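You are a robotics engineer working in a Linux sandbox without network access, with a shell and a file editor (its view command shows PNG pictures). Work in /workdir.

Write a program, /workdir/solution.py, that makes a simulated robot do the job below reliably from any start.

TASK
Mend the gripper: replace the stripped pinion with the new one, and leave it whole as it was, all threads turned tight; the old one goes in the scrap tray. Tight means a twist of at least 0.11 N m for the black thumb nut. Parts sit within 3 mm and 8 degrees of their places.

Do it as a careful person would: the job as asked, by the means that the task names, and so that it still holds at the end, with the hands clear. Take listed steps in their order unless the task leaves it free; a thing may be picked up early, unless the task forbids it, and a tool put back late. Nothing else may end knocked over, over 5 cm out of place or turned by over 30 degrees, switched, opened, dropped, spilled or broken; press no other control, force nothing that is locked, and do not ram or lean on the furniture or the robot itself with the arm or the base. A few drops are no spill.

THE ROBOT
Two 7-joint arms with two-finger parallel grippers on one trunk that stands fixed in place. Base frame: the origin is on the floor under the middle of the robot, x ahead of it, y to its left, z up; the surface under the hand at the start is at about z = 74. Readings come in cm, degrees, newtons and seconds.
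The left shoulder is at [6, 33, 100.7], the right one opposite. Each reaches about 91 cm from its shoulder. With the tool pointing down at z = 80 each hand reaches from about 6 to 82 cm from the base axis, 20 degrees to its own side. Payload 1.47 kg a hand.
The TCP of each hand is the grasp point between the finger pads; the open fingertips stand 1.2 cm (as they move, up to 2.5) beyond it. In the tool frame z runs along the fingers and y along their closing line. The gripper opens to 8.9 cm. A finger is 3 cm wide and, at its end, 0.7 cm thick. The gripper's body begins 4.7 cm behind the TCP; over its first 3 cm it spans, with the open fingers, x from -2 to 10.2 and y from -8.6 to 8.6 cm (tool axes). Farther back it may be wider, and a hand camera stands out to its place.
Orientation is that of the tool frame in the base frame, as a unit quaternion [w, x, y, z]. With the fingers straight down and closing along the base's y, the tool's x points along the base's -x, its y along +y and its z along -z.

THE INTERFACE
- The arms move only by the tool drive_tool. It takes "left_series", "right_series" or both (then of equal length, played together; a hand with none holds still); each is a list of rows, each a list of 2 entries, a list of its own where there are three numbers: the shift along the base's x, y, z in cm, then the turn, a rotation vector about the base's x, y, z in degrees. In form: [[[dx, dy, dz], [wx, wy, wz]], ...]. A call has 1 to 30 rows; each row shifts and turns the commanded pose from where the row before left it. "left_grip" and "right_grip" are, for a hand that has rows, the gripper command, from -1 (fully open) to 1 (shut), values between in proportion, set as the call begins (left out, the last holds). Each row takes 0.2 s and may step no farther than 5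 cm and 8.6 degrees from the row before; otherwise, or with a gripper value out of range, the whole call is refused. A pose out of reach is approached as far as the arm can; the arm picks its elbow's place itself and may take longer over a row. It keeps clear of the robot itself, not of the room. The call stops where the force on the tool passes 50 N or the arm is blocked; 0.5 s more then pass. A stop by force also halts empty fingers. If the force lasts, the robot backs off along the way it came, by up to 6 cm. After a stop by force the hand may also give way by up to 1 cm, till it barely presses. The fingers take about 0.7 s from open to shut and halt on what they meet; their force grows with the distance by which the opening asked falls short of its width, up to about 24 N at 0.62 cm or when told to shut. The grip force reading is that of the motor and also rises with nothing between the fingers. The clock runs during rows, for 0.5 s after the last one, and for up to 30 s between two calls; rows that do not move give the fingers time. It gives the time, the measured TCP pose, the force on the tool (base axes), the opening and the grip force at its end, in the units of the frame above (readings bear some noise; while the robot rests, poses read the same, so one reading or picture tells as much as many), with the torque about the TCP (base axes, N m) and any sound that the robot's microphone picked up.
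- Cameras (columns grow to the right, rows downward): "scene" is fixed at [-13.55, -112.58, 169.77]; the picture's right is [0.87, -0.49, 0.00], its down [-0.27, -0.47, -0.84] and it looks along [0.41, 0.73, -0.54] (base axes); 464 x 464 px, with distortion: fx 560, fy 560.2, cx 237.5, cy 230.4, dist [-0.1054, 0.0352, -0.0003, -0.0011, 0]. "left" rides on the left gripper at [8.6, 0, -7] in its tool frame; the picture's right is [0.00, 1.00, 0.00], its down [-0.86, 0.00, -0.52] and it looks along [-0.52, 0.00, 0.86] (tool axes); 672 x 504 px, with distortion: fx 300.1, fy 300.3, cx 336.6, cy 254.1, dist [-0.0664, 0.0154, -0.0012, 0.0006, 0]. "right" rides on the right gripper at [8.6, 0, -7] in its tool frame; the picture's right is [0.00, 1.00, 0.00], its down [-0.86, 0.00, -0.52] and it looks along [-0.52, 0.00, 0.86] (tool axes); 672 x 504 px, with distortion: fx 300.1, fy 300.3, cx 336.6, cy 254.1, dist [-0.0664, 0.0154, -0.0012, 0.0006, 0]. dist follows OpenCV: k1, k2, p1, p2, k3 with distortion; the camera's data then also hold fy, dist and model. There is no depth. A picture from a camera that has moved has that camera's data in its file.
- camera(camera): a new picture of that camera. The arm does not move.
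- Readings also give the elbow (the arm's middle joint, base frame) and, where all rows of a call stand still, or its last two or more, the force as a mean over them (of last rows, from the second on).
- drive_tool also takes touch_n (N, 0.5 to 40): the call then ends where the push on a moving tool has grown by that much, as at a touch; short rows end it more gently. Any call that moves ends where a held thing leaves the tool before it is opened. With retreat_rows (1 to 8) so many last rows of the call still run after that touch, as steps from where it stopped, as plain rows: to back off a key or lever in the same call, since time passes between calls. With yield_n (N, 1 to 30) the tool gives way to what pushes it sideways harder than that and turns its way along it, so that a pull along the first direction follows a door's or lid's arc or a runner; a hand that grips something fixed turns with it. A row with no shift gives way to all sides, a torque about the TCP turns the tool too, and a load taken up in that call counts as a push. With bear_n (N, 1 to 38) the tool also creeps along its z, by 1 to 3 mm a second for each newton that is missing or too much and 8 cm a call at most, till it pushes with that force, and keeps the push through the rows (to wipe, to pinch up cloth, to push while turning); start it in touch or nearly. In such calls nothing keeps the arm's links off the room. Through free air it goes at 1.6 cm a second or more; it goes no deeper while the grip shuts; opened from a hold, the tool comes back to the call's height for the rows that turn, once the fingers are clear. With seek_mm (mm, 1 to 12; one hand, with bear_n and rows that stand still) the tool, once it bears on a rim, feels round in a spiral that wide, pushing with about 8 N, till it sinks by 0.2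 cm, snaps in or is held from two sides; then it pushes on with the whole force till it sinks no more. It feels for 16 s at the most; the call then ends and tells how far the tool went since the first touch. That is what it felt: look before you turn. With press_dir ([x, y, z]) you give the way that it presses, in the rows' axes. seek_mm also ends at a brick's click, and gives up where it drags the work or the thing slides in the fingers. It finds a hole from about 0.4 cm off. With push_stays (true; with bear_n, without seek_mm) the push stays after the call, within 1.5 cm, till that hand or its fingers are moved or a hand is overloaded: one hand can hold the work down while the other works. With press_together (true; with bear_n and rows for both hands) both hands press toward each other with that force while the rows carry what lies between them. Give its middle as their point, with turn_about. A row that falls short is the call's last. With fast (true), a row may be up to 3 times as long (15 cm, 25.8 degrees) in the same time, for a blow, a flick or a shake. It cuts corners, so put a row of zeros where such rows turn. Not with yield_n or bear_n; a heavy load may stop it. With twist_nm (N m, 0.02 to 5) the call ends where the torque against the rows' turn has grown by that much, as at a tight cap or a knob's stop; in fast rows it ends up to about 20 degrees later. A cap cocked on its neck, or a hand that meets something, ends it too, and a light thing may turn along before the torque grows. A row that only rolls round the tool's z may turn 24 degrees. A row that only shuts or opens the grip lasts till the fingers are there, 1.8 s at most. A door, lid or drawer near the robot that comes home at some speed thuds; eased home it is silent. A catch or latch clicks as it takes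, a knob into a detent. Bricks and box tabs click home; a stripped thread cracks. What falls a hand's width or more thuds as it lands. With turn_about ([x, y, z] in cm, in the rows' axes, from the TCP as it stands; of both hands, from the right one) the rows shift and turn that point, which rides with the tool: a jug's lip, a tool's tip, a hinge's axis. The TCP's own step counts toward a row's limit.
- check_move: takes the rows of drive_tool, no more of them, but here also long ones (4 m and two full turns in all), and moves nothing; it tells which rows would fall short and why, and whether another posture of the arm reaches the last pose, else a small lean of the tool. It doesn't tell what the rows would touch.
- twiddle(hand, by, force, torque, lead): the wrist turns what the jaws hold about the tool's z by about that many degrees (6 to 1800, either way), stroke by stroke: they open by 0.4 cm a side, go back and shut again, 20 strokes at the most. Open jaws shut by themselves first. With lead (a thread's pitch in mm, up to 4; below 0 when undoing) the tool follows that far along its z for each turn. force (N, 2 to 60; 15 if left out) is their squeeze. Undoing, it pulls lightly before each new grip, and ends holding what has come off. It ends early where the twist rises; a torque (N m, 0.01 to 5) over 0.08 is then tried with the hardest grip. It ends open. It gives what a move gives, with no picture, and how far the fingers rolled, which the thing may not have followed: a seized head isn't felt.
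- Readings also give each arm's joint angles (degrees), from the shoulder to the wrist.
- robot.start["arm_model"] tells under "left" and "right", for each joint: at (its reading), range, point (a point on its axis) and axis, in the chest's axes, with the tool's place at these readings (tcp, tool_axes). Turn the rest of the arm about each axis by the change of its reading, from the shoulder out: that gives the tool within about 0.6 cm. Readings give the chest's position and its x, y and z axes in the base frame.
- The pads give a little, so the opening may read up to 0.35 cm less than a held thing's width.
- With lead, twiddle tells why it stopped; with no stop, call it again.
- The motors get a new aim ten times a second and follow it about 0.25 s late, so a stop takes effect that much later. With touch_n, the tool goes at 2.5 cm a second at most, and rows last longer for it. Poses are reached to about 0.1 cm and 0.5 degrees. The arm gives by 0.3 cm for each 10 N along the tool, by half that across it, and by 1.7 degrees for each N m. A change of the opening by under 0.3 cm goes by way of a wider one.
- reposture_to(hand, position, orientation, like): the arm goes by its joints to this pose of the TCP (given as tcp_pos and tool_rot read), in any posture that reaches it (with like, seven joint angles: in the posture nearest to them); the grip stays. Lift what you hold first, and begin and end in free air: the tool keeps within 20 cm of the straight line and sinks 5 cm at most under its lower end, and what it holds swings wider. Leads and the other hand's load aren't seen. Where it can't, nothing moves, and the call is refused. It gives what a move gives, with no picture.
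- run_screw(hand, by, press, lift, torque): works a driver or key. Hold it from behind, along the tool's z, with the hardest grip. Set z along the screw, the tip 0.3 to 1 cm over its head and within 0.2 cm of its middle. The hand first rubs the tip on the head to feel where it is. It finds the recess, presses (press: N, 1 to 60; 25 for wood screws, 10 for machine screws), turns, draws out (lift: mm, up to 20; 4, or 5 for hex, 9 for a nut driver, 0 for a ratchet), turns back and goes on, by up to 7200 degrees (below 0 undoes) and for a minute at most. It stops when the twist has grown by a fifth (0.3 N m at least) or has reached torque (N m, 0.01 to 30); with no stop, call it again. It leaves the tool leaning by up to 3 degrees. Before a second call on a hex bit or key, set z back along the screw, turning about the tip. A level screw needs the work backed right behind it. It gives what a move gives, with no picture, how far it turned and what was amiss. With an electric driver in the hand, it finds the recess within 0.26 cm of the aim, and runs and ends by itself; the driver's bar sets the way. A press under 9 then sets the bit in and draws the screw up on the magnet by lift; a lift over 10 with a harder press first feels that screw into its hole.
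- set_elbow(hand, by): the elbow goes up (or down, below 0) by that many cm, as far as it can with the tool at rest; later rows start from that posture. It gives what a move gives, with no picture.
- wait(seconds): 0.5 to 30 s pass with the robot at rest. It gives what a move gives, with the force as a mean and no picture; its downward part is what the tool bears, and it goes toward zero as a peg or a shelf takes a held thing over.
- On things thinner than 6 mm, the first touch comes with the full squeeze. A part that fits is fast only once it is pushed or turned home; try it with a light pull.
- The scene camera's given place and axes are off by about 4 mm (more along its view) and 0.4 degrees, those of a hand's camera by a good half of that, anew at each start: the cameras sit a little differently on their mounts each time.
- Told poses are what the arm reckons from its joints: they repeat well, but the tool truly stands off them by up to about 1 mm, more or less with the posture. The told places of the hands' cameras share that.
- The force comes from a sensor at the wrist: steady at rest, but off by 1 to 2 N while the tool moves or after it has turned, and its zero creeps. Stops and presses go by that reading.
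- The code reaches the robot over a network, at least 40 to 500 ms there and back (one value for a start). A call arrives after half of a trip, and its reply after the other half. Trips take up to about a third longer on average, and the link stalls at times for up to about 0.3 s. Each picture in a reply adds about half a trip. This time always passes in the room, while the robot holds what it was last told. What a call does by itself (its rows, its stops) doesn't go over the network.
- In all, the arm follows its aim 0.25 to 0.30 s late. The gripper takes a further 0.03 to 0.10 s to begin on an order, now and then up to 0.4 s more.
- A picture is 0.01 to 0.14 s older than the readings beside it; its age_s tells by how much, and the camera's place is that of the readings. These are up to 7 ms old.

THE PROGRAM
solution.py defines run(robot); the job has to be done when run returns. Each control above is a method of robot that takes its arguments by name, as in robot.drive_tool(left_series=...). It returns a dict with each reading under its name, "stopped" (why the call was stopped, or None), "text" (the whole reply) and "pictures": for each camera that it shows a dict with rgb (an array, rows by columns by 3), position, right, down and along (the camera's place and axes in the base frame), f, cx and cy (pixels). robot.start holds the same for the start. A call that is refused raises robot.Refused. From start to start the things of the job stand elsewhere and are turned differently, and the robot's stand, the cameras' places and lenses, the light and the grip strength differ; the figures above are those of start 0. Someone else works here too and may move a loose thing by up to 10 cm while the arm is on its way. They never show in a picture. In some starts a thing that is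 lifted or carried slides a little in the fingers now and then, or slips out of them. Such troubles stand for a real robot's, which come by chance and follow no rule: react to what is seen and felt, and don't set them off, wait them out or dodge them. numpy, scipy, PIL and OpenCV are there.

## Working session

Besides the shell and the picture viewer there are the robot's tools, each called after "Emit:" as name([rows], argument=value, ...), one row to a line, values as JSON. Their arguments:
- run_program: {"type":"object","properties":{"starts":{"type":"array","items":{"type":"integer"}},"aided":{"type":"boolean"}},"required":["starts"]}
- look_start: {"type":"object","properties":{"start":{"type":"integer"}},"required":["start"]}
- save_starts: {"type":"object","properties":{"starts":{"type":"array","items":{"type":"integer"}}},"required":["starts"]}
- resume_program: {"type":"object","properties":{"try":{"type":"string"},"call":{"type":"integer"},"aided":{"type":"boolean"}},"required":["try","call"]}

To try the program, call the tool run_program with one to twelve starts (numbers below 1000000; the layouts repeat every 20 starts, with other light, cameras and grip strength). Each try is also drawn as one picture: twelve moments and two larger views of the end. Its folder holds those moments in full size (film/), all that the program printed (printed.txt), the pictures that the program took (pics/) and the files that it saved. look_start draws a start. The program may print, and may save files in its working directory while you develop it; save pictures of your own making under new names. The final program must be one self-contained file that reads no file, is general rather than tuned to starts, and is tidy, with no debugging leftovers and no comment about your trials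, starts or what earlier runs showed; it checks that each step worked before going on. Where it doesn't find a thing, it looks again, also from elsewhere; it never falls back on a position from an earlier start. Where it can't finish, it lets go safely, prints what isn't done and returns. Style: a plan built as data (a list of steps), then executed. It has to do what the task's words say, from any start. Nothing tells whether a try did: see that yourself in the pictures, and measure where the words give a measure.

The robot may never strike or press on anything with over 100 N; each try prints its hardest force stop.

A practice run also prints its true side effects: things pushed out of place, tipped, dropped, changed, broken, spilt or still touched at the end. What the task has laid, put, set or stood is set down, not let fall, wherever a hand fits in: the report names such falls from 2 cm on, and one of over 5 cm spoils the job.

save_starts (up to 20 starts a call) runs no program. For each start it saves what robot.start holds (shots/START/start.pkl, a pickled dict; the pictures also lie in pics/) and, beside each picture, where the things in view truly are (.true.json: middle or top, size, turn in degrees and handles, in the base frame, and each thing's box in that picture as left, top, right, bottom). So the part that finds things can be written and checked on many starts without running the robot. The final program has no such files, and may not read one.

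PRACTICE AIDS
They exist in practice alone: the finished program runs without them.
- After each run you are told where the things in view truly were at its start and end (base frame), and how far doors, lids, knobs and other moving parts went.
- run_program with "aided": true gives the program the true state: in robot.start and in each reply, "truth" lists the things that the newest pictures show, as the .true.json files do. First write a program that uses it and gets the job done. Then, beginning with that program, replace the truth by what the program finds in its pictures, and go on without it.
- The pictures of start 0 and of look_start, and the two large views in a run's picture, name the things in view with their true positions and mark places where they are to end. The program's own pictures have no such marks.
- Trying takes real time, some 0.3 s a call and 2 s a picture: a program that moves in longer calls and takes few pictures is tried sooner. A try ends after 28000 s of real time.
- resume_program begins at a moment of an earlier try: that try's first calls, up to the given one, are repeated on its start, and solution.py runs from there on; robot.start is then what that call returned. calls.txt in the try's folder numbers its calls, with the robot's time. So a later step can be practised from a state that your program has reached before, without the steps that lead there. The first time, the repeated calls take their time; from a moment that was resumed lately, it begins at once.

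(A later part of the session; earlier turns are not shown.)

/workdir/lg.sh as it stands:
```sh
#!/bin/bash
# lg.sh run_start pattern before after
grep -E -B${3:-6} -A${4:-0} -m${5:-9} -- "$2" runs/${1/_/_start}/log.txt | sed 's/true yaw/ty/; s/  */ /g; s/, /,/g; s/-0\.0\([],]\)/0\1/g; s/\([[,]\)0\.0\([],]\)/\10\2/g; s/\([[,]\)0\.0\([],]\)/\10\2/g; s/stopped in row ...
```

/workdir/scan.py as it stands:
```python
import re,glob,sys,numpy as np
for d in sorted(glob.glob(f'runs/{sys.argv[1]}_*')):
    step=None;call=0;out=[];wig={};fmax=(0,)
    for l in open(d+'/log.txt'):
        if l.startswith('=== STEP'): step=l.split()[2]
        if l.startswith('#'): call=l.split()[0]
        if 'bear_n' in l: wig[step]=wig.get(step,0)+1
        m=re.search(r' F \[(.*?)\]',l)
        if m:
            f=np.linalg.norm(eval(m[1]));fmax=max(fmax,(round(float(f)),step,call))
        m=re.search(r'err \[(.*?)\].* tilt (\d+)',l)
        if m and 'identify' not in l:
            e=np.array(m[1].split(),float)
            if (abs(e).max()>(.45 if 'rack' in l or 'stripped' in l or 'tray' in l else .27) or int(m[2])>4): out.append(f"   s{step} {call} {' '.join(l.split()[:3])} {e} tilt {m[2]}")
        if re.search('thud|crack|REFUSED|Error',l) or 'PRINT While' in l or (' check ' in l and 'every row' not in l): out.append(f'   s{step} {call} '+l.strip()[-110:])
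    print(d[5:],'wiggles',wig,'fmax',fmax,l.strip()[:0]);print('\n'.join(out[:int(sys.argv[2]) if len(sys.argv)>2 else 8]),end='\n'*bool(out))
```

Emit:
run_program(starts=[40,41,42,44,45,47,49,50,51,53,56,58], aided=true)

```text
start 40: the program ran to its end; ended at 1031 s after 537 calls; force stops 0; side effects: none; picture: runs/023_start40/film.png
truly, at the start (base frame, cm): new pinion middle [55.7, 26.4, 76.0], turned 147.0 degrees; grey gear cover middle [48.0, 8.0, 80.6], turned -90.0 degrees; white toothed rack middle [46.2, 6.7, 80.2], turned -90.0 degrees; orange gripper finger middle [47.3, 4.6, 83.7], turned -90.0 degrees; black thumb nut middle [50.3, 3.2, 80.8], turned -90.0 degrees; orange gripper finger middle [48.7, 11.4, 83.7], turned 90.0 degrees; black thumb nut middle [45.7, 12.8, 80.8], turned -90.0 degrees; stripped pinion middle [48.0, 7.9, 80.2], turned -90.0 degrees; scrap tray top [46.5, -14.5, 75.2], turned -90.0 degrees; teal gripper body middle [48.0, 8.0, 77.8], turned -90.0 degrees; grey work mat middle [44.5, 8.0, 74.9], turned -90.0 degrees; scrap tray middle [46.5, -14.5, 75.9], turned -90.0 degrees
truly, at the end (base frame, cm): new pinion middle [48.0, 7.8, 80.2], turned 113.0 degrees; grey gear cover middle [48.0, 7.9, 80.6], turned -91.0 degrees; white toothed rack middle [46.2, 6.6, 80.2], turned -90.0 degrees; white toothed rack middle [49.9, 9.1, 80.2], turned 89.0 degrees; orange gripper finger middle [47.2, 4.5, 83.7], turned -90.0 degrees; black thumb nut middle [50.3, 3.0, 80.8], turned 174.0 degrees; orange gripper finger middle [48.8, 11.2, 83.7], turned 89.0 degrees; black thumb nut middle [45.8, 12.7, 80.8], turned -74.0 degrees; stripped pinion middle [46.4, -14.2, 76.4], turned -97.0 degrees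; scrap tray top [46.5, -14.5, 75.2], turned -90.0 degrees; scrap tray middle [46.5, -14.5, 75.9], turned -90.0 degrees; teal gripper body middle [48.0, 7.8, 77.8], turned -90.0 degrees; grey work mat middle [44.5, 8.0, 74.9], turned -90.0 degrees
CASE full
The gripper is mended and the stripped pinion is in the scrap tray.

start 41: the program ran to its end; ended at 771 s after 362 calls; force stops 0; side effects: none; picture: runs/023_start41/film.png
truly, at the start (base frame, cm): new pinion middle [42.2, 17.2, 76.0], turned 171.0 degrees; grey gear cover middle [48.0, 3.0, 80.6], turned -90.0 degrees; white toothed rack middle [46.2, 1.7, 80.2], turned -90.0 degrees; orange gripper finger middle [47.3, -0.4, 83.7], turned -90.0 degrees; black thumb nut middle [50.3, -1.8, 80.8], turned -90.0 degrees; orange gripper finger middle [48.7, 6.4, 83.7], turned 90.0 degrees; black thumb nut middle [45.7, 7.8, 80.8], turned -90.0 degrees; stripped pinion middle [48.0, 2.9, 80.2], turned -90.0 degrees; scrap tray top [46.5, -19.5, 75.2], turned -90.0 degrees; scrap tray middle [46.5, -19.5, 75.9], turned -90.0 degrees; teal gripper body middle [48.0, 3.0, 77.8], turned -90.0 degrees; grey work mat middle [44.5, 3.0, 74.9], turned -90.0 degrees; gripper leaflet middle [77.4, -3.0, 87.3], turned -81.0 degrees
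truly, at the end (base frame, cm): new pinion middle [42.2, 17.3, 76.0], turned 171.0 degrees; grey gear cover middle [48.0, 2.8, 80.6], turned -91.0 degrees; white toothed rack middle [46.1, 1.6, 80.2], turned -91.0 degrees; white toothed rack middle [49.9, 3.9, 80.2], turned 89.0 degrees; orange gripper finger middle [47.2, -0.5, 83.7], turned -91.0 degrees; black thumb nut middle [50.2, -2.0, 80.8], turned -91.0 degrees; orange gripper finger middle [36.6, 9.7, 78.2], turned 0.0 degrees; black thumb nut middle [45.8, 7.6, 80.8], turned -57.0 degrees; stripped pinion middle [48.0, 2.6, 80.2], turned -97.0 degrees; scrap tray top [46.5, -19.4, 75.2], turned -90.0 degrees; scrap tray middle [46.5, -19.4, 75.9], turned -90.0 degrees; teal gripper body middle [48.0, 2.8, 77.8], turned -91.0 degrees
CASE nut
While trying to lay 1: the left nut was laid on its side
While trying to fit and tighten the left nut: the left nut has not taken the thread: it needs turning over
The gripper is mended and the stripped pinion is in the scrap tray.

start 42: the program ran to its end; ended at 1130 s after 533 calls; force stops 0; side effects: none; picture: runs/023_start42/film.png
truly, at the start (base frame, cm): new pinion middle [34.4, 9.7, 76.0], turned -76.0 degrees; grey gear cover middle [43.0, 3.0, 80.6], turned -90.0 degrees; orange gripper finger middle [42.3, -0.4, 83.7], turned -90.0 degrees; black thumb nut middle [45.3, -1.8, 80.8], turned -90.0 degrees; orange gripper finger middle [43.7, 6.4, 83.7], turned 90.0 degrees; black thumb nut middle [40.7, 7.8, 80.8], turned -90.0 degrees; stripped pinion middle [43.0, 2.9, 80.2], turned -90.0 degrees; scrap tray top [41.5, -19.5, 75.2], turned -90.0 degrees; scrap tray middle [41.5, -19.5, 75.9], turned -90.0 degrees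; teal gripper body middle [43.0, 3.0, 77.8], turned -90.0 degrees; grey work mat middle [39.5, 3.0, 74.9], turned -90.0 degrees
truly, at the end (base frame, cm): new pinion middle [42.8, 2.7, 80.2], turned -42.0 degrees; grey gear cover middle [42.8, 2.7, 80.6], turned -91.0 degrees; white toothed rack middle [40.9, 1.5, 80.2], turned -91.0 degrees; white toothed rack middle [44.7, 3.9, 80.2], turned 89.0 degrees; orange gripper finger middle [42.0, -0.7, 83.7], turned -91.0 degrees; black thumb nut middle [45.0, -2.1, 80.8], turned -142.0 degrees; orange gripper finger middle [43.6, 6.0, 83.7], turned 89.0 degrees; black thumb nut middle [40.6, 7.5, 80.8], turned -58.0 degrees; stripped pinion middle [41.5, -19.7, 76.4], turned -118.0 degrees; scrap tray top [41.6, -19.4, 75.2], turned -90.0 degrees; scrap tray middle [41.6, -19.4, 75.9], turned -90.0 degrees; teal gripper body middle [42.8, 2.7, 77.8], turned -91.0 degrees; grey work mat middle [39.6, 3.1, 74.9], turned -90.0 degrees
CASE full
The gripper is mended and the stripped pinion is in the scrap tray.

start 44: the program ran to its end; ended at 523 s after 208 calls; force stops 0; side effects: none; picture: runs/023_start44/film.png
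truly, at the start (base frame, cm): new pinion middle [51.4, 23.0, 76.0], turned 118.0 degrees; grey gear cover middle [43.0, 8.0, 80.6], turned -90.0 degrees; white toothed rack middle [41.1, 6.7, 80.2], turned -90.0 degrees; orange gripper finger middle [42.3, 4.6, 83.7], turned -90.0 degrees; black thumb nut middle [45.3, 3.2, 80.8], turned -90.0 degrees; orange gripper finger middle [43.7, 11.4, 83.7], turned 90.0 degrees; black thumb nut middle [40.7, 12.8, 80.8], turned -90.0 degrees; stripped pinion middle [43.0, 7.9, 80.2], turned -90.0 degrees; scrap tray top [54.6, 6.9, 75.2], turned 105.0 degrees; teal gripper body middle [43.0, 8.0, 77.8], turned -90.0 degrees; grey work mat middle [39.5, 8.0, 74.9], turned -90.0 degrees; scrap tray middle [54.6, 6.9, 75.9], turned 105.0 degrees; gripper leaflet middle [76.4, 4.5, 87.3], turned -94.0 degrees
truly, at the end (base frame, cm): new pinion middle [51.4, 23.0, 76.0], turned 118.0 degrees; grey gear cover middle [43.0, 8.1, 80.6], turned -91.0 degrees; white toothed rack middle [41.1, 6.9, 80.2], turned -91.0 degrees; white toothed rack middle [45.0, 9.2, 80.2], turned 89.0 degrees; orange gripper finger middle [42.2, 4.7, 83.7], turned -91.0 degrees; black thumb nut middle [45.2, 3.2, 80.8], turned -91.0 degrees; orange gripper finger middle [32.2, 15.2, 78.2], turned 1.0 degrees; black thumb nut middle [40.8, 12.9, 80.8], turned -61.0 degrees; stripped pinion middle [43.0, 7.9, 80.2], turned -96.0 degrees; scrap tray top [54.6, 6.9, 75.2], turned 105.0 degrees; teal gripper body middle [43.0, 8.1, 77.8], turned -91.0 degrees; grey work mat middle [39.5, 8.0, 74.9], turned -90.0 degrees
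CASE nut
While trying to lay 0: the left arm fell short of its goal
The gripper is mended and the stripped pinion is in the scrap tray.

start 45: the program ran to its end; ended at 331 s after 142 calls; force stops 0; side effects: wj finger1 is still touched; picture: runs/023_start45/film.png
truly, at the start (base frame, cm): new pinion middle [57.3, 17.5, 76.0], turned 34.0 degrees; grey gear cover middle [58.0, 8.0, 80.6], turned -90.0 degrees; white toothed rack middle [56.1, 6.7, 80.2], turned -90.0 degrees; orange gripper finger middle [57.3, 4.6, 83.7], turned -90.0 degrees; black thumb nut middle [60.3, 3.2, 80.8], turned -90.0 degrees; orange gripper finger middle [58.7, 11.4, 83.7], turned 90.0 degrees; black thumb nut middle [55.7, 12.8, 80.8], turned -90.0 degrees; stripped pinion middle [58.0, 7.9, 80.2], turned -90.0 degrees; scrap tray top [56.5, -14.5, 75.2], turned -90.0 degrees; scrap tray middle [56.5, -14.5, 75.9], turned -90.0 degrees; teal gripper body middle [58.0, 8.0, 77.8], turned -90.0 degrees; grey work mat middle [54.5, 8.0, 74.9], turned -90.0 degrees
truly, at the end (base frame, cm): new pinion middle [57.3, 17.5, 76.0], turned 34.0 degrees; grey gear cover middle [57.9, 8.1, 80.6], turned -90.0 degrees; white toothed rack middle [59.9, 9.2, 80.2], turned 89.0 degrees; orange gripper finger middle [57.2, 4.7, 83.7], turned -90.0 degrees; black thumb nut middle [60.2, 3.3, 80.8], turned -90.0 degrees; orange gripper finger middle [35.2, 42.5, 97.2], turned -121.0 degrees; black thumb nut middle [55.7, 12.9, 80.8], turned -90.0 degrees; stripped pinion middle [57.9, 7.9, 80.2], turned -95.0 degrees; scrap tray top [56.5, -14.5, 75.2], turned -90.0 degrees; scrap tray middle [56.5, -14.5, 75.9], turned -90.0 degrees
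CASE finger
While trying to lay 1: the left finger has slipped from the hand
While trying to lay 2: the left arm fell short of its goal
While trying to lay 2: the left arm fell short of its goal
While trying to lay 2: the left arm fell short of its goal
While trying to lay 2: the left arm fell short of its goal
While trying to lay 2: the left arm fell short of its goal
While trying to lay 2: the left arm fell short of its goal
While trying to lay 2: the left arm fell short of its goal
While trying to lay 2: the left arm fell short of its goal
Not done: lay 2; lay 3; press on the left finger; take the hands away.
While letting go: the left arm fell short of its goal

start 47: the program ran to its end; ended at 1365 s after 578 calls; force stops 0; side effects: none; picture: runs/023_start47/film.png
truly, at the start (base frame, cm): new pinion middle [50.5, 8.1, 76.0], turned -146.0 degrees; grey gear cover middle [58.0, 3.0, 80.6], turned -90.0 degrees; orange gripper finger middle [57.3, -0.4, 83.7], turned -90.0 degrees; black thumb nut middle [60.3, -1.8, 80.8], turned -90.0 degrees; orange gripper finger middle [58.7, 6.4, 83.7], turned 90.0 degrees; black thumb nut middle [55.7, 7.8, 80.8], turned -90.0 degrees; stripped pinion middle [58.0, 2.9, 80.2], turned -90.0 degrees; scrap tray top [68.6, -4.2, 75.2], turned 89.0 degrees; teal gripper body middle [58.0, 3.0, 77.8], turned -90.0 degrees; grey work mat middle [54.5, 3.0, 74.9], turned -90.0 degrees
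truly, at the end (base frame, cm): new pinion middle [58.4, 3.4, 80.2], turned -111.0 degrees; grey gear cover middle [58.3, 3.4, 80.6], turned -89.0 degrees; white toothed rack middle [56.5, 1.9, 80.2], turned -89.0 degrees; white toothed rack middle [60.2, 4.8, 80.2], turned 91.0 degrees; orange gripper finger middle [57.7, -0.1, 83.7], turned -89.0 degrees; black thumb nut middle [60.8, -1.3, 80.8], turned 174.0 degrees; orange gripper finger middle [59.0, 6.9, 83.7], turned 91.0 degrees; black thumb nut middle [56.0, 8.2, 80.8], turned -98.0 degrees; stripped pinion middle [68.6, -4.2, 76.4], turned -135.0 degrees; scrap tray top [68.6, -4.1, 75.2], turned 89.0 degrees
CASE full
While trying to fit the new pinion: the new pinion is not between the fingers as it should be
While trying to fit the new pinion: the new pinion has slipped from the hand
The gripper is mended and the stripped pinion is in the scrap tray.

start 49: the program ran to its end; ended at 1033 s after 552 calls; force stops 0; side effects: none; picture: runs/023_start49/film.png
truly, at the start (base frame, cm): new pinion middle [32.8, 20.6, 76.0], turned 5.0 degrees; grey gear cover middle [43.0, 13.0, 80.6], turned -90.0 degrees; white toothed rack middle [41.1, 11.7, 80.2], turned -90.0 degrees; white toothed rack middle [44.8, 14.3, 80.2], turned 90.0 degrees; orange gripper finger middle [42.3, 9.6, 83.7], turned -90.0 degrees; black thumb nut middle [45.3, 8.2, 80.8], turned -90.0 degrees; orange gripper finger middle [43.7, 16.4, 83.7], turned 90.0 degrees; black thumb nut middle [40.7, 17.8, 80.8], turned -90.0 degrees; stripped pinion middle [43.0, 12.9, 80.2], turned -90.0 degrees; scrap tray top [41.5, -9.5, 75.2], turned -90.0 degrees; scrap tray middle [41.5, -9.5, 75.9], turned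 -90.0 degrees; teal gripper body middle [43.0, 13.0, 77.8], turned -90.0 degrees; grey work mat middle [39.5, 13.0, 74.9], turned -90.0 degrees
truly, at the end (base frame, cm): new pinion middle [43.2, 13.3, 80.2], turned -12.0 degrees; grey gear cover middle [43.3, 13.2, 80.6], turned -89.0 degrees; white toothed rack middle [41.4, 12.0, 80.2], turned -89.0 degrees; white toothed rack middle [45.1, 14.6, 80.2], turned 91.0 degrees; orange gripper finger middle [42.6, 9.9, 83.7], turned -89.0 degrees; black thumb nut middle [45.6, 8.5, 80.8], turned -175.0 degrees; orange gripper finger middle [43.9, 16.7, 83.7], turned 90.0 degrees; black thumb nut middle [40.9, 18.0, 80.8], turned -178.0 degrees; stripped pinion middle [41.5, -9.2, 76.4], turned -98.0 degrees; scrap tray top [41.5, -9.5, 75.2], turned -90.0 degrees; scrap tray middle [41.5, -9.5, 75.9], turned -90.0 degrees; teal gripper body middle [43.2, 13.2, 77.8], turned -89.0 degrees; grey work mat middle [39.5, 13.0, 74.9], turned -90.0 degrees
CASE full
The gripper is mended and the stripped pinion is in the scrap tray.

start 50: the program ran to its end; ended at 1021 s after 541 calls; force stops 0; side effects: none; picture: runs/023_start50/film.png
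truly, at the start (base frame, cm): new pinion middle [46.0, -5.5, 76.0], turned 75.0 degrees; grey gear cover middle [53.0, -2.0, 80.6], turned -90.0 degrees; white toothed rack middle [51.2, -3.3, 80.2], turned -90.0 degrees; orange gripper finger middle [52.3, -5.4, 83.7], turned -90.0 degrees; black thumb nut middle [55.3, -6.8, 80.8], turned -90.0 degrees; orange gripper finger middle [53.7, 1.4, 83.7], turned 90.0 degrees; black thumb nut middle [50.7, 2.8, 80.8], turned -90.0 degrees; stripped pinion middle [53.0, -2.1, 80.2], turned -90.0 degrees; scrap tray top [51.5, -24.5, 75.2], turned -90.0 degrees; scrap tray middle [51.5, -24.5, 75.9], turned -90.0 degrees; teal gripper body middle [53.0, -2.0, 77.8], turned -90.0 degrees; grey work mat middle [49.5, -2.0, 74.9], turned -90.0 degrees
truly, at the end (base frame, cm): new pinion middle [53.0, -2.3, 80.2], turned 13.0 degrees; grey gear cover middle [53.0, -2.3, 80.6], turned 91.0 degrees; white toothed rack middle [51.1, -3.6, 80.2], turned -89.0 degrees; white toothed rack middle [54.8, -1.1, 80.2], turned 91.0 degrees; orange gripper finger middle [52.3, -5.7, 83.7], turned -90.0 degrees; black thumb nut middle [55.3, -7.1, 80.8], turned -147.0 degrees; orange gripper finger middle [53.7, 1.0, 83.7], turned 91.0 degrees; black thumb nut middle [50.6, 2.5, 80.8], turned -53.0 degrees; stripped pinion middle [51.6, -24.3, 76.4], turned -103.0 degrees; scrap tray top [51.6, -24.4, 75.2], turned -90.0 degrees; scrap tray middle [51.6, -24.4, 75.9], turned -90.0 degrees
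CASE full
The gripper is mended and the stripped pinion is in the scrap tray.

start 51: the program ran to its end; ended at 1183 s after 540 calls; force stops 0; side effects: none; picture: runs/023_start51/film.png
truly, at the start (base frame, cm): new pinion middle [50.5, 3.4, 76.0], turned 32.0 degrees; grey gear cover middle [43.0, 3.0, 80.6], turned -90.0 degrees; orange gripper finger middle [42.3, -0.4, 83.7], turned -90.0 degrees; black thumb nut middle [45.3, -1.8, 80.8], turned -90.0 degrees; orange gripper finger middle [43.7, 6.4, 83.7], turned 90.0 degrees; black thumb nut middle [40.7, 7.8, 80.8], turned -90.0 degrees; stripped pinion middle [43.0, 2.9, 80.2], turned -90.0 degrees; scrap tray top [31.0, 9.8, 75.2], turned -92.0 degrees; scrap tray middle [31.0, 9.8, 75.9], turned -92.0 degrees; teal gripper body middle [43.0, 3.0, 77.8], turned -90.0 degrees; grey work mat middle [39.5, 3.0, 74.9], turned -90.0 degrees
truly, at the end (base frame, cm): new pinion middle [43.2, 2.9, 80.2], turned -92.0 degrees; grey gear cover middle [43.2, 2.9, 80.6], turned -90.0 degrees; white toothed rack middle [41.3, 1.7, 80.2], turned -90.0 degrees; white toothed rack middle [45.0, 4.3, 80.2], turned 90.0 degrees; orange gripper finger middle [42.4, -0.4, 83.7], turned -90.0 degrees; black thumb nut middle [45.5, -1.9, 80.8], turned -138.0 degrees; orange gripper finger middle [43.9, 6.4, 83.7], turned 90.0 degrees; black thumb nut middle [40.8, 7.7, 80.8], turned -97.0 degrees; stripped pinion middle [31.0, 9.9, 76.4], turned -99.0 degrees; scrap tray top [31.1, 9.8, 75.2], turned -92.0 degrees; scrap tray middle [31.1, 9.8, 75.9], turned -92.0 degrees; teal gripper body middle [43.2, 2.9, 77.8], turned -90.0 degrees; grey work mat middle [39.6, 3.0, 74.9],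 turned -90.0 degrees
CASE full
The gripper is mended and the stripped pinion is in the scrap tray.

start 53: the program ran to its end; ended at 1192 s after 536 calls; force stops 0; side effects: none; picture: runs/023_start53/film.png
truly, at the start (base frame, cm): new pinion middle [63.5, 2.3, 76.0], turned 154.0 degrees; grey gear cover middle [53.0, 8.0, 80.6], turned -90.0 degrees; orange gripper finger middle [52.3, 4.6, 83.7], turned -90.0 degrees; black thumb nut middle [55.3, 3.2, 80.8], turned -90.0 degrees; orange gripper finger middle [53.7, 11.4, 83.7], turned 90.0 degrees; black thumb nut middle [50.7, 12.8, 80.8], turned -90.0 degrees; stripped pinion middle [53.0, 7.9, 80.2], turned -90.0 degrees; scrap tray top [51.5, -14.5, 75.2], turned -90.0 degrees; teal gripper body middle [53.0, 8.0, 77.8], turned -90.0 degrees; grey work mat middle [49.5, 8.0, 74.9], turned -90.0 degrees; scrap tray middle [51.5, -14.5, 75.9], turned -90.0 degrees
truly, at the end (base frame, cm): new pinion middle [52.8, 7.8, 80.2], turned 119.0 degrees; grey gear cover middle [52.8, 7.8, 80.6], turned -91.0 degrees; white toothed rack middle [50.9, 6.4, 80.2], turned -91.0 degrees; white toothed rack middle [54.7, 9.2, 80.2], turned 89.0 degrees; orange gripper finger middle [52.0, 4.2, 83.7], turned -91.0 degrees; black thumb nut middle [55.0, 3.0, 80.8], turned -95.0 degrees; orange gripper finger middle [53.6, 11.3, 83.7], turned 88.0 degrees; black thumb nut middle [50.6, 12.6, 80.8], turned -50.0 degrees; stripped pinion middle [51.4, -14.4, 76.4], turned -98.0 degrees; scrap tray top [51.6, -14.4, 75.2], turned -90.0 degrees; scrap tray middle [51.6, -14.4, 75.9], turned -90.0 degrees; teal gripper body middle [52.8, 7.8, 77.8], turned -91.0 degrees; grey work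 mat middle [49.6, 8.1, 74.9], turned -90.0 degrees
CASE full
The gripper is mended and the stripped pinion is in the scrap tray.

start 56: the program ran to its end; ended at 1117 s after 540 calls; force stops 0; side effects: none; picture: runs/023_start56/film.png
truly, at the start (base frame, cm): new pinion middle [65.9, -1.8, 76.0], turned 82.0 degrees; grey gear cover middle [58.0, 3.0, 80.6], turned -90.0 degrees; orange gripper finger middle [57.3, -0.4, 83.7], turned -90.0 degrees; black thumb nut middle [60.3, -1.8, 80.8], turned -90.0 degrees; orange gripper finger middle [58.7, 6.4, 83.7], turned 90.0 degrees; black thumb nut middle [55.7, 7.8, 80.8], turned -90.0 degrees; stripped pinion middle [58.0, 2.9, 80.2], turned -90.0 degrees; scrap tray top [56.5, -19.5, 75.2], turned -90.0 degrees; scrap tray middle [56.5, -19.5, 75.9], turned -90.0 degrees; teal gripper body middle [58.0, 3.0, 77.8], turned -90.0 degrees; grey work mat middle [54.5, 3.0, 74.9], turned -90.0 degrees
truly, at the end (base frame, cm): new pinion middle [58.3, 2.9, 80.2], turned -137.0 degrees; grey gear cover middle [58.3, 2.8, 80.6], turned 90.0 degrees; white toothed rack middle [56.4, 1.4, 80.2], turned -90.0 degrees; white toothed rack middle [60.1, 4.3, 80.2], turned 90.0 degrees; orange gripper finger middle [57.5, -0.7, 83.7], turned -89.0 degrees; black thumb nut middle [60.6, -1.9, 80.8], turned -145.0 degrees; orange gripper finger middle [59.0, 6.4, 83.7], turned 89.0 degrees; black thumb nut middle [56.0, 7.7, 80.8], turned -87.0 degrees; stripped pinion middle [56.6, -19.2, 76.4], turned -107.0 degrees; scrap tray top [56.5, -19.4, 75.2], turned -90.0 degrees; scrap tray middle [56.5, -19.4, 75.9], turned -90.0 degrees
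CASE full
The gripper is mended and the stripped pinion is in the scrap tray.

start 58: the program ran to its end; ended at 1264 s after 589 calls; force stops 0; side effects: none; picture: runs/023_start58/film.png
truly, at the start (base frame, cm): new pinion middle [67.1, 0.3, 76.0], turned -56.0 degrees; grey gear cover middle [58.0, 3.0, 80.6], turned -90.0 degrees; orange gripper finger middle [57.3, -0.4, 83.7], turned -90.0 degrees; black thumb nut middle [60.3, -1.8, 80.8], turned -90.0 degrees; orange gripper finger middle [58.7, 6.4, 83.7], turned 90.0 degrees; black thumb nut middle [55.7, 7.8, 80.8], turned -90.0 degrees; stripped pinion middle [58.0, 2.9, 80.2], turned -90.0 degrees; scrap tray top [56.5, -19.5, 75.2], turned -90.0 degrees; scrap tray middle [56.5, -19.5, 75.9], turned -90.0 degrees; teal gripper body middle [58.0, 3.0, 77.8], turned -90.0 degrees; grey work mat middle [54.5, 3.0, 74.9], turned -90.0 degrees
truly, at the end (base frame, cm): new pinion middle [67.1, 0.3, 76.0], turned -56.0 degrees; grey gear cover middle [59.0, 3.6, 82.1], turned -82.0 degrees; white toothed rack middle [56.3, 2.2, 80.2], turned -90.0 degrees; white toothed rack middle [60.1, 4.3, 80.2], turned 91.0 degrees; orange gripper finger middle [46.4, -4.6, 78.2], turned -89.0 degrees; black thumb nut middle [47.3, -11.7, 75.4], turned -136.0 degrees; orange gripper finger middle [47.4, 9.8, 78.2], turned 0.0 degrees; black thumb nut middle [43.8, 17.1, 75.4], turned -25.0 degrees; stripped pinion middle [58.1, 3.0, 80.2], turned -102.0 degrees; scrap tray top [56.5, -19.5, 75.2], turned -90.0 degrees; scrap tray middle [56.5, -19.5, 75.9], turned -90.0 degrees
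CASE cover
While trying to lay 0: the cover was laid askew
While trying to lay 0: the cover cannot be found
While trying to lay 0: the cover cannot be found
While trying to lay 0: the cover cannot be found
While trying to lay 0: the cover cannot be found
SystemError: time
```

```bash
cd /workdir
grep -E "STAGE|STEP|PRINT|identify left fing|best_pinch|parking_place" runs/023_start45/log.txt | tail -n +8 | sed 's/  */ /g; s/true yaw/ty/; s/sup \[.*, \([0-9.]*\)\].*/sup \1/' | cut -c1-170 | head -24; grep -B6 -A8 -m1 "fell short" runs/023_start45/log.txt | sed 's/, /,/g; s/out of reach,approached as far as the arm can//' | cut -c1-270;  grep -B3 -m1 "fell short" runs/023_start44/log.txt | sed 's/, /,/g; s/out of reach,approached as far as the arm can//' | cut -c1-270; ./lg.sh 023_45 "slipped" 7 0 1
```

```text
STAGE no pinch
=== STEP 6 lay 1 call 70 t 161.8
PRINT While trying to lay 1: the left finger has slipped from the hand
 identify left finger True False [ 49.6 17.03 75.94 22.96 -1.95 -100.14] tilt 100 rel [-8.47 9.07 1.12] err [0.01 0.01 0.07] ty -67.0 tilt 101 sup 0.81
 best_pinch left finger left [ 47.61 21.57 77.76 110.79 47.96 -2.92] 3.2 -45 sup [] 0.3s
 parking_place [-11.57 8.14 -0. 90. ] sup [] 0.0s
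 identify left finger True False [46.6 16.26 74.84 2.4 -0.07 0.07] tilt 0 rel [-11.47 8.29 0.02] err [-0.02 -0.11 0.05] ty 92.0 tilt 0 sup 0.85
=== STEP 7 lay 2 call 121 t 273.4
PRINT While trying to lay 2: the left arm fell short of its goal
PRINT While trying to lay 2: the left arm fell short of its goal
PRINT While trying to lay 2: the left arm fell short of its goal
PRINT While trying to lay 2: the left arm fell short of its goal
PRINT While trying to lay 2: the left arm fell short of its goal
PRINT While trying to lay 2: the left arm fell short of its goal
PRINT While trying to lay 2: the left arm fell short of its goal
PRINT While trying to lay 2: the left arm fell short of its goal
PRINT Not done: lay 2; lay 3; press on the left finger; take the hands away.
PRINT While letting go: the left arm fell short of its goal
#127 295.0 l n30 d[0.12,-3.25,3.37,-0.92,25.36,-180.64] {} -> [46.65,13.1,88.37] [91.4,-40.0,0.2] F [0.0,-0.1,-0.2] Tz 0.0 g 3.16 0.0 j7 -14.5 
#128 300.1 l n21 d[-0.03,1.89,-8.31,-0.01,-0.07,0.06] {'touch_n': 5} -> [46.55,15.02,80.12] [91.6,-40.0,0.1] F [0.2,0.1,0.3] Tz 0.02 g 3.16 0.0 j7 -10.4 
#129 301.4 l n1 d[0.0,0.0,0.0,0.0,0.0,0.0] {'left_grip': 1.0} -> [46.55,15.02,80.12] [91.6,-40.0,0.1] F [0.2,0.0,0.1] Tz 0.01 g 1.8 28.1 j7 -10.4 
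#130 303.6 l n7 d[0.0,0.0,5.0,0.0,0.0,0.0] {} -> [46.51,15.03,85.06] [91.6,-40.0,0.1] F [0.1,-0.1,0.1] Tz 0.01 g 1.8 27.8 j7 -13.0 
#131 check every row is in reach
#132 309.9 l n29 d[-1.53,-21.71,-2.52,-47.44,-66.95,106.0] {} -> [45.05,-6.09,85.08] [-165.4,52.1,0.5] F [-0.1,-0.1,0.5] Tz 0.0 g 1.8 27.6 j7 122.7 left hand : row 25 (row 25: joint 1 at its end (1 is at the shoulder); short by 0.7 cm and 5.0 degrees)
PRINT While trying to lay 2: the left arm fell short of its goal
#133 311.2 l n8 d[-2.3,-0.57,1.84,0.0,0.0,0.0] {'touch_n': 15} -> [44.81,-6.06,85.3] [-165.1,51.9,0.5] F [0.0,0.1,-0.5] Tz -0.02 g 1.8 28.8 j7 121.7 left hand : row 2 (row 2: joint 1 at its end (1 is at the shoulder); short by 0.5 cm and 0.0 degrees)
PRINT While trying to lay 2: the left arm fell short of its goal
#134 313.1 l n8 d[-2.29,-0.58,1.85,0.0,0.0,0.0] {'touch_n': 15} -> [43.96,-5.65,86.22] [-163.7,51.3,0.9] F [0.2,-0.3,-0.4] Tz 0.04 g 1.8 27.4 j7 125.3 left hand : row 5 (row 5: joint 1 at its end (1 is at the shoulder); short by 0.6 cm and 1.0 degrees)
PRINT While trying to lay 2: the left arm fell short of its goal
#135 315.4 l n7 d[-2.26,-0.61,1.87,-0.0,0.0,-0.0] {'touch_n': 15} -> [42.75,-5.41,87.5] [-162.7,51.1,1.5] F [-0.1,0.2,0.0] Tz -0.03 g 1.8 28.3 j7 128.1 
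PRINT While trying to lay 2: the left arm fell short of its goal
#136 316.7 l n8 d[-2.25,-0.62,1.88,-0.0,0.0,0.0] {'touch_n': 15} -> [42.54,-5.37,87.75] [-162.1,50.6,1.7] F [0.1,0.0,-0.5] Tz 0.01 g 1.8 27.8 j7 129.2 left hand : row 2 (row 2: joint 1 at its end (1 is at the shoulder); short by 0.5 cm and 0.0 degrees)
PRINT While trying to lay 2: the left arm fell short of its goal
#126 304.4 l n1 d[0.0,0.0,0.0,0.0,0.0,0.0] {'left_grip': 0.35} -> [29.5,22.47,83.08] [-87.6,0.0,0.0] F [-0.5,-0.1,-0.3] Tz 0.0 g 2.96 0.1 j7 112.7 
#127 308.4 l n11 d[-0.75,1.12,3.65,-23.6,-7.4,29.88] {} -> [28.72,23.58,86.73] [-57.7,-25.3,-0.0] F [-1.4,-0.7,0.5] Tz 0.11 g 2.96 0.1 j7 162.8 
#128 311.8 l n21 d[0.68,-1.07,-8.73,0.11,0.06,0.02] {'touch_n': 5} -> [28.7,23.58,82.93] [-57.7,-25.1,-0.0] F [0.2,0.1,0.1] Tz -0.01 g 2.96 0.0 j7 171.3 left hand : row 9 (row 9: the arm would meet the robot's body; short by 0.4 cm and 0.0 degrees)
PRINT While trying to lay 0: the left arm fell short of its goal
#77 178.1 l n1 d[0,0,0,0,0,0] {grip: 1.0} -> [47.29,16.06,81.32] [-91.0,-24.9,0.3] F [0.4,0,0.5] Tz -0.01 g 1.33 28.2 j7 70.3 
#78 180.3 l n7 d[0,0,5.0,0,0,0] -> [47.26,16.0,86.32] [-91.0,-24.8,0.2] F [-0.1,0.2,-0.1] Tz 0.0 g 1.33 27.5 j7 75.3 
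#79 check left hand would fall short: row 5,6,7,8,9 (row 5: the arm is stretched; short by 1.6 cm and 5.0 degrees; no clear po
#80 check left hand would fall short: row 6,7,8,9 (row 6: the arm is stretched; short by 2.4 cm and 9.0 degrees; no clear postu
#81 check every row is in reach
#82 184.0 l n18 d[1.17,-15.0,-2.51,74.57,-25.06,-35.35] -> [48.16,7.8,86.16] [-110.9,19.8,-0.1] F [1.2,0.7,0.9] Tz 0.03 g 0.0 22.1 j7 125.7 row 10: the held thing left the tool
#83 185.4 l n1 d[0,0,0,0,0,0] {grip: 0.43} -> [48.01,7.63,86.25] [-111.0,19.6,0.1] F [0.2,0.3,0.1] Tz 0.0 g 2.48 0.1 j7 125.7 
PRINT While trying to lay 1: the left finger has slipped from the hand
```

```bash
cd /workdir; python3 scan.py 023 6; grep -c "out of reach" runs/023*/log.txt | grep -v ":0"
```

```text
023_start40 wiggles {'10': 1, '11': 2} fmax (8, '5', '#75') 
023_start41 wiggles {} fmax (6, '7', '#206') 
   s6 #137 PRINT While trying to lay 1: the left nut was laid on its side
   s7 #163 sight left nut [-0.09 -0.08 -0.02] tilt 180
   s7 #167 hold left nut [-0.03 -0.08 -0.02] tilt 180
   s7 #170 sight_load left nut [-0.05 -0.08  0.01] tilt 180
   s7 #172 sight_load left nut [-0.09 -0.09 -0.02] tilt 180
   s7 #177 sight left nut [-0.09  0.02  0.09] tilt 180
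023_start42 wiggles {'10': 2, '11': 3, '14': 1, '15': 1} fmax (8, '7', '#159') 
023_start44 wiggles {} fmax (7, '5', '#86') 
   s6 #128 PRINT While trying to lay 0: the left arm fell short of its goal
023_start45 wiggles {} fmax (4, '4', '#47') 
   s6 #79 would fall short: row 5, 6, 7, 8, 9 (row 5: the arm is stretched; short by 1.6 cm and 5.0 degrees; no clear po
   s6 #80 would fall short: row 6, 7, 8, 9 (row 6: the arm is stretched; short by 2.4 cm and 9.0 degrees; no clear postu
   s6 #83 PRINT While trying to lay 1: the left finger has slipped from the hand
   s6 #107 sight_load left finger [-0.09 -0.1  -0.02] tilt 8
   s7 #132 PRINT While trying to lay 2: the left arm fell short of its goal
   s7 #133 PRINT While trying to lay 2: the left arm fell short of its goal
023_start47 wiggles {'10': 1, '11': 5, '14': 1} fmax (7, '13', '#496') 
   s10 #280 PRINT While trying to fit the new pinion: the new pinion is not between the fingers as it should be
   s10 #305 PRINT While trying to fit the new pinion: the new pinion has slipped from the hand
023_start49 wiggles {'10': 1, '11': 4, '14': 1} fmax (9, '13', '#413') 
023_start50 wiggles {'10': 1, '11': 5, '14': 1} fmax (7, '7', '#157') 
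023_start51 wiggles {'10': 1, '11': 5} fmax (7, '13', '#408') 
023_start53 wiggles {'10': 2, '11': 1, '15': 1} fmax (14, '14', '#488') 
023_start56 wiggles {'10': 3, '11': 2, '14': 1} fmax (15, '14', '#492') 
023_start58 wiggles {} fmax (8, '7', '#193') 
   s9 #245 PRINT While trying to lay 0: the cover was laid askew
   s9 #314 PRINT While trying to lay 0: the cover cannot be found
   s9 #389 PRINT While trying to lay 0: the cover cannot be found
   s9 #464 PRINT While trying to lay 0: the cover cannot be found
   s9 #531 PRINT While trying to lay 0: the cover cannot be found
runs/023_start44/log.txt:1
runs/023_start45/log.txt:8
```

```bash
cd /workdir; grep -A22 "^#136" runs/023_start45/log.txt | grep -v PRINT | sed 's/, /,/g; s/out of reach,approached as far as the arm can//' | cut -c1-250; grep -B12 -A22 "^#305" runs/023_start47/log.txt | grep -E "left the tool|identify|hold|pinch" | cut -c1-230
```

```text
#136 316.7 l n8 d[-2.25,-0.62,1.88,-0.0,0.0,0.0] {'touch_n': 15} -> [42.54,-5.37,87.75] [-162.1,50.6,1.7] F [0.1,0.0,-0.5] Tz 0.01 g 1.8 27.8 j7 129.2 left hand : row 2 (row 2: joint 1 at its end (1 is at the shoulder); short by 0.5 cm and 0.0 degree
#137 318.0 l n8 d[-2.23,-0.63,1.9,-0.0,0.0,0.0] {'touch_n': 15} -> [42.23,-5.28,88.07] [-162.1,50.6,1.9] F [0.0,0.2,-0.1] Tz -0.02 g 1.8 27.7 j7 129.6 left hand : row 2 (row 2: joint 1 at its end (1 is at the shoulder); short by 0.5 cm and 0.0 degree
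#138 319.2 l n8 d[-2.23,-0.62,1.9,-0.0,0.0,-0.0] {'touch_n': 15} -> [42.03,-5.23,88.36] [-161.0,50.4,2.4] F [-0.2,0.1,-0.3] Tz -0.01 g 1.8 27.6 j7 130.5 left hand : row 2 (row 2: joint 1 at its end (1 is at the shoulder); short by 0.5 cm and 0.0 degr
#139 320.5 l n8 d[-2.23,-0.63,1.91,0.0,0.0,0.0] {'touch_n': 15} -> [41.71,-5.18,88.66] [-160.6,50.4,2.5] F [0.6,0.0,-0.1] Tz 0.01 g 1.8 27.9 j7 131.3 left hand : row 2 (row 2: joint 1 at its end (1 is at the shoulder); short by 0.5 cm and 0.0 degrees
#140 321.8 l n7 d[-2.22,-0.64,1.91,0.0,0.0,0.0] {'touch_n': 15} -> [41.52,-5.08,89.09] [-159.6,50.1,3.1] F [-0.3,-0.1,0.0] Tz 0.01 g 1.8 27.8 j7 132.2 left hand : row 2 (row 2: joint 1 at its end (1 is at the shoulder); short by 0.6 cm and 0.0 degree
#141 327.5 l n24 d[-5.52,47.04,10.73,-29.73,39.29,40.87] {} -> [35.89,41.89,99.83] [-120.3,-0.1,0.2] F [-0.2,0.2,-0.6] Tz 0.01 g 1.8 27.8 j7 111.4 
#142 reposture_to left [-6.3,-32.8,-8.4,141.2,-4.8,71.3,47.8] None
END 330.6
  T new pinion [57.3,17.5,76.0] 34.0 0
  T grey gear cover [57.9,8.1,80.6] -90.0 0
  T white toothed rack [56.1,6.8,80.2] -90.0 3
  T white toothed rack [59.9,9.2,80.2] 89.0 0
  T orange gripper finger [57.2,4.7,83.7] -90.0 3
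  T black thumb nut [60.2,3.3,80.8] -90.0 0
  T orange gripper finger [35.2,42.5,97.2] -120.0 35
  T black thumb nut [55.7,12.9,80.8] -90.0 0
  T stripped pinion [57.9,7.9,80.2] -95.0 0
    hold new pinion [-0.1   0.09 -3.78 90.18  0.05  0.18] err [-0.06 -0.02 -0.04] true yaw -116.0 tilt 0 sup [0.65] 0.1s
    identify new pinion True False [48.38  2.44 74.81 -0.5  -0.05  0.07] tilt 0 rel [-9.58 -0.64  0.  ] err [-0.02  0.04  0.  ] true yaw -118.0 tilt 0 sup [0.16, 0.16, 0.17, 0.17, 0.17, 0.18, 0.18, 0.68] 10.0s
```

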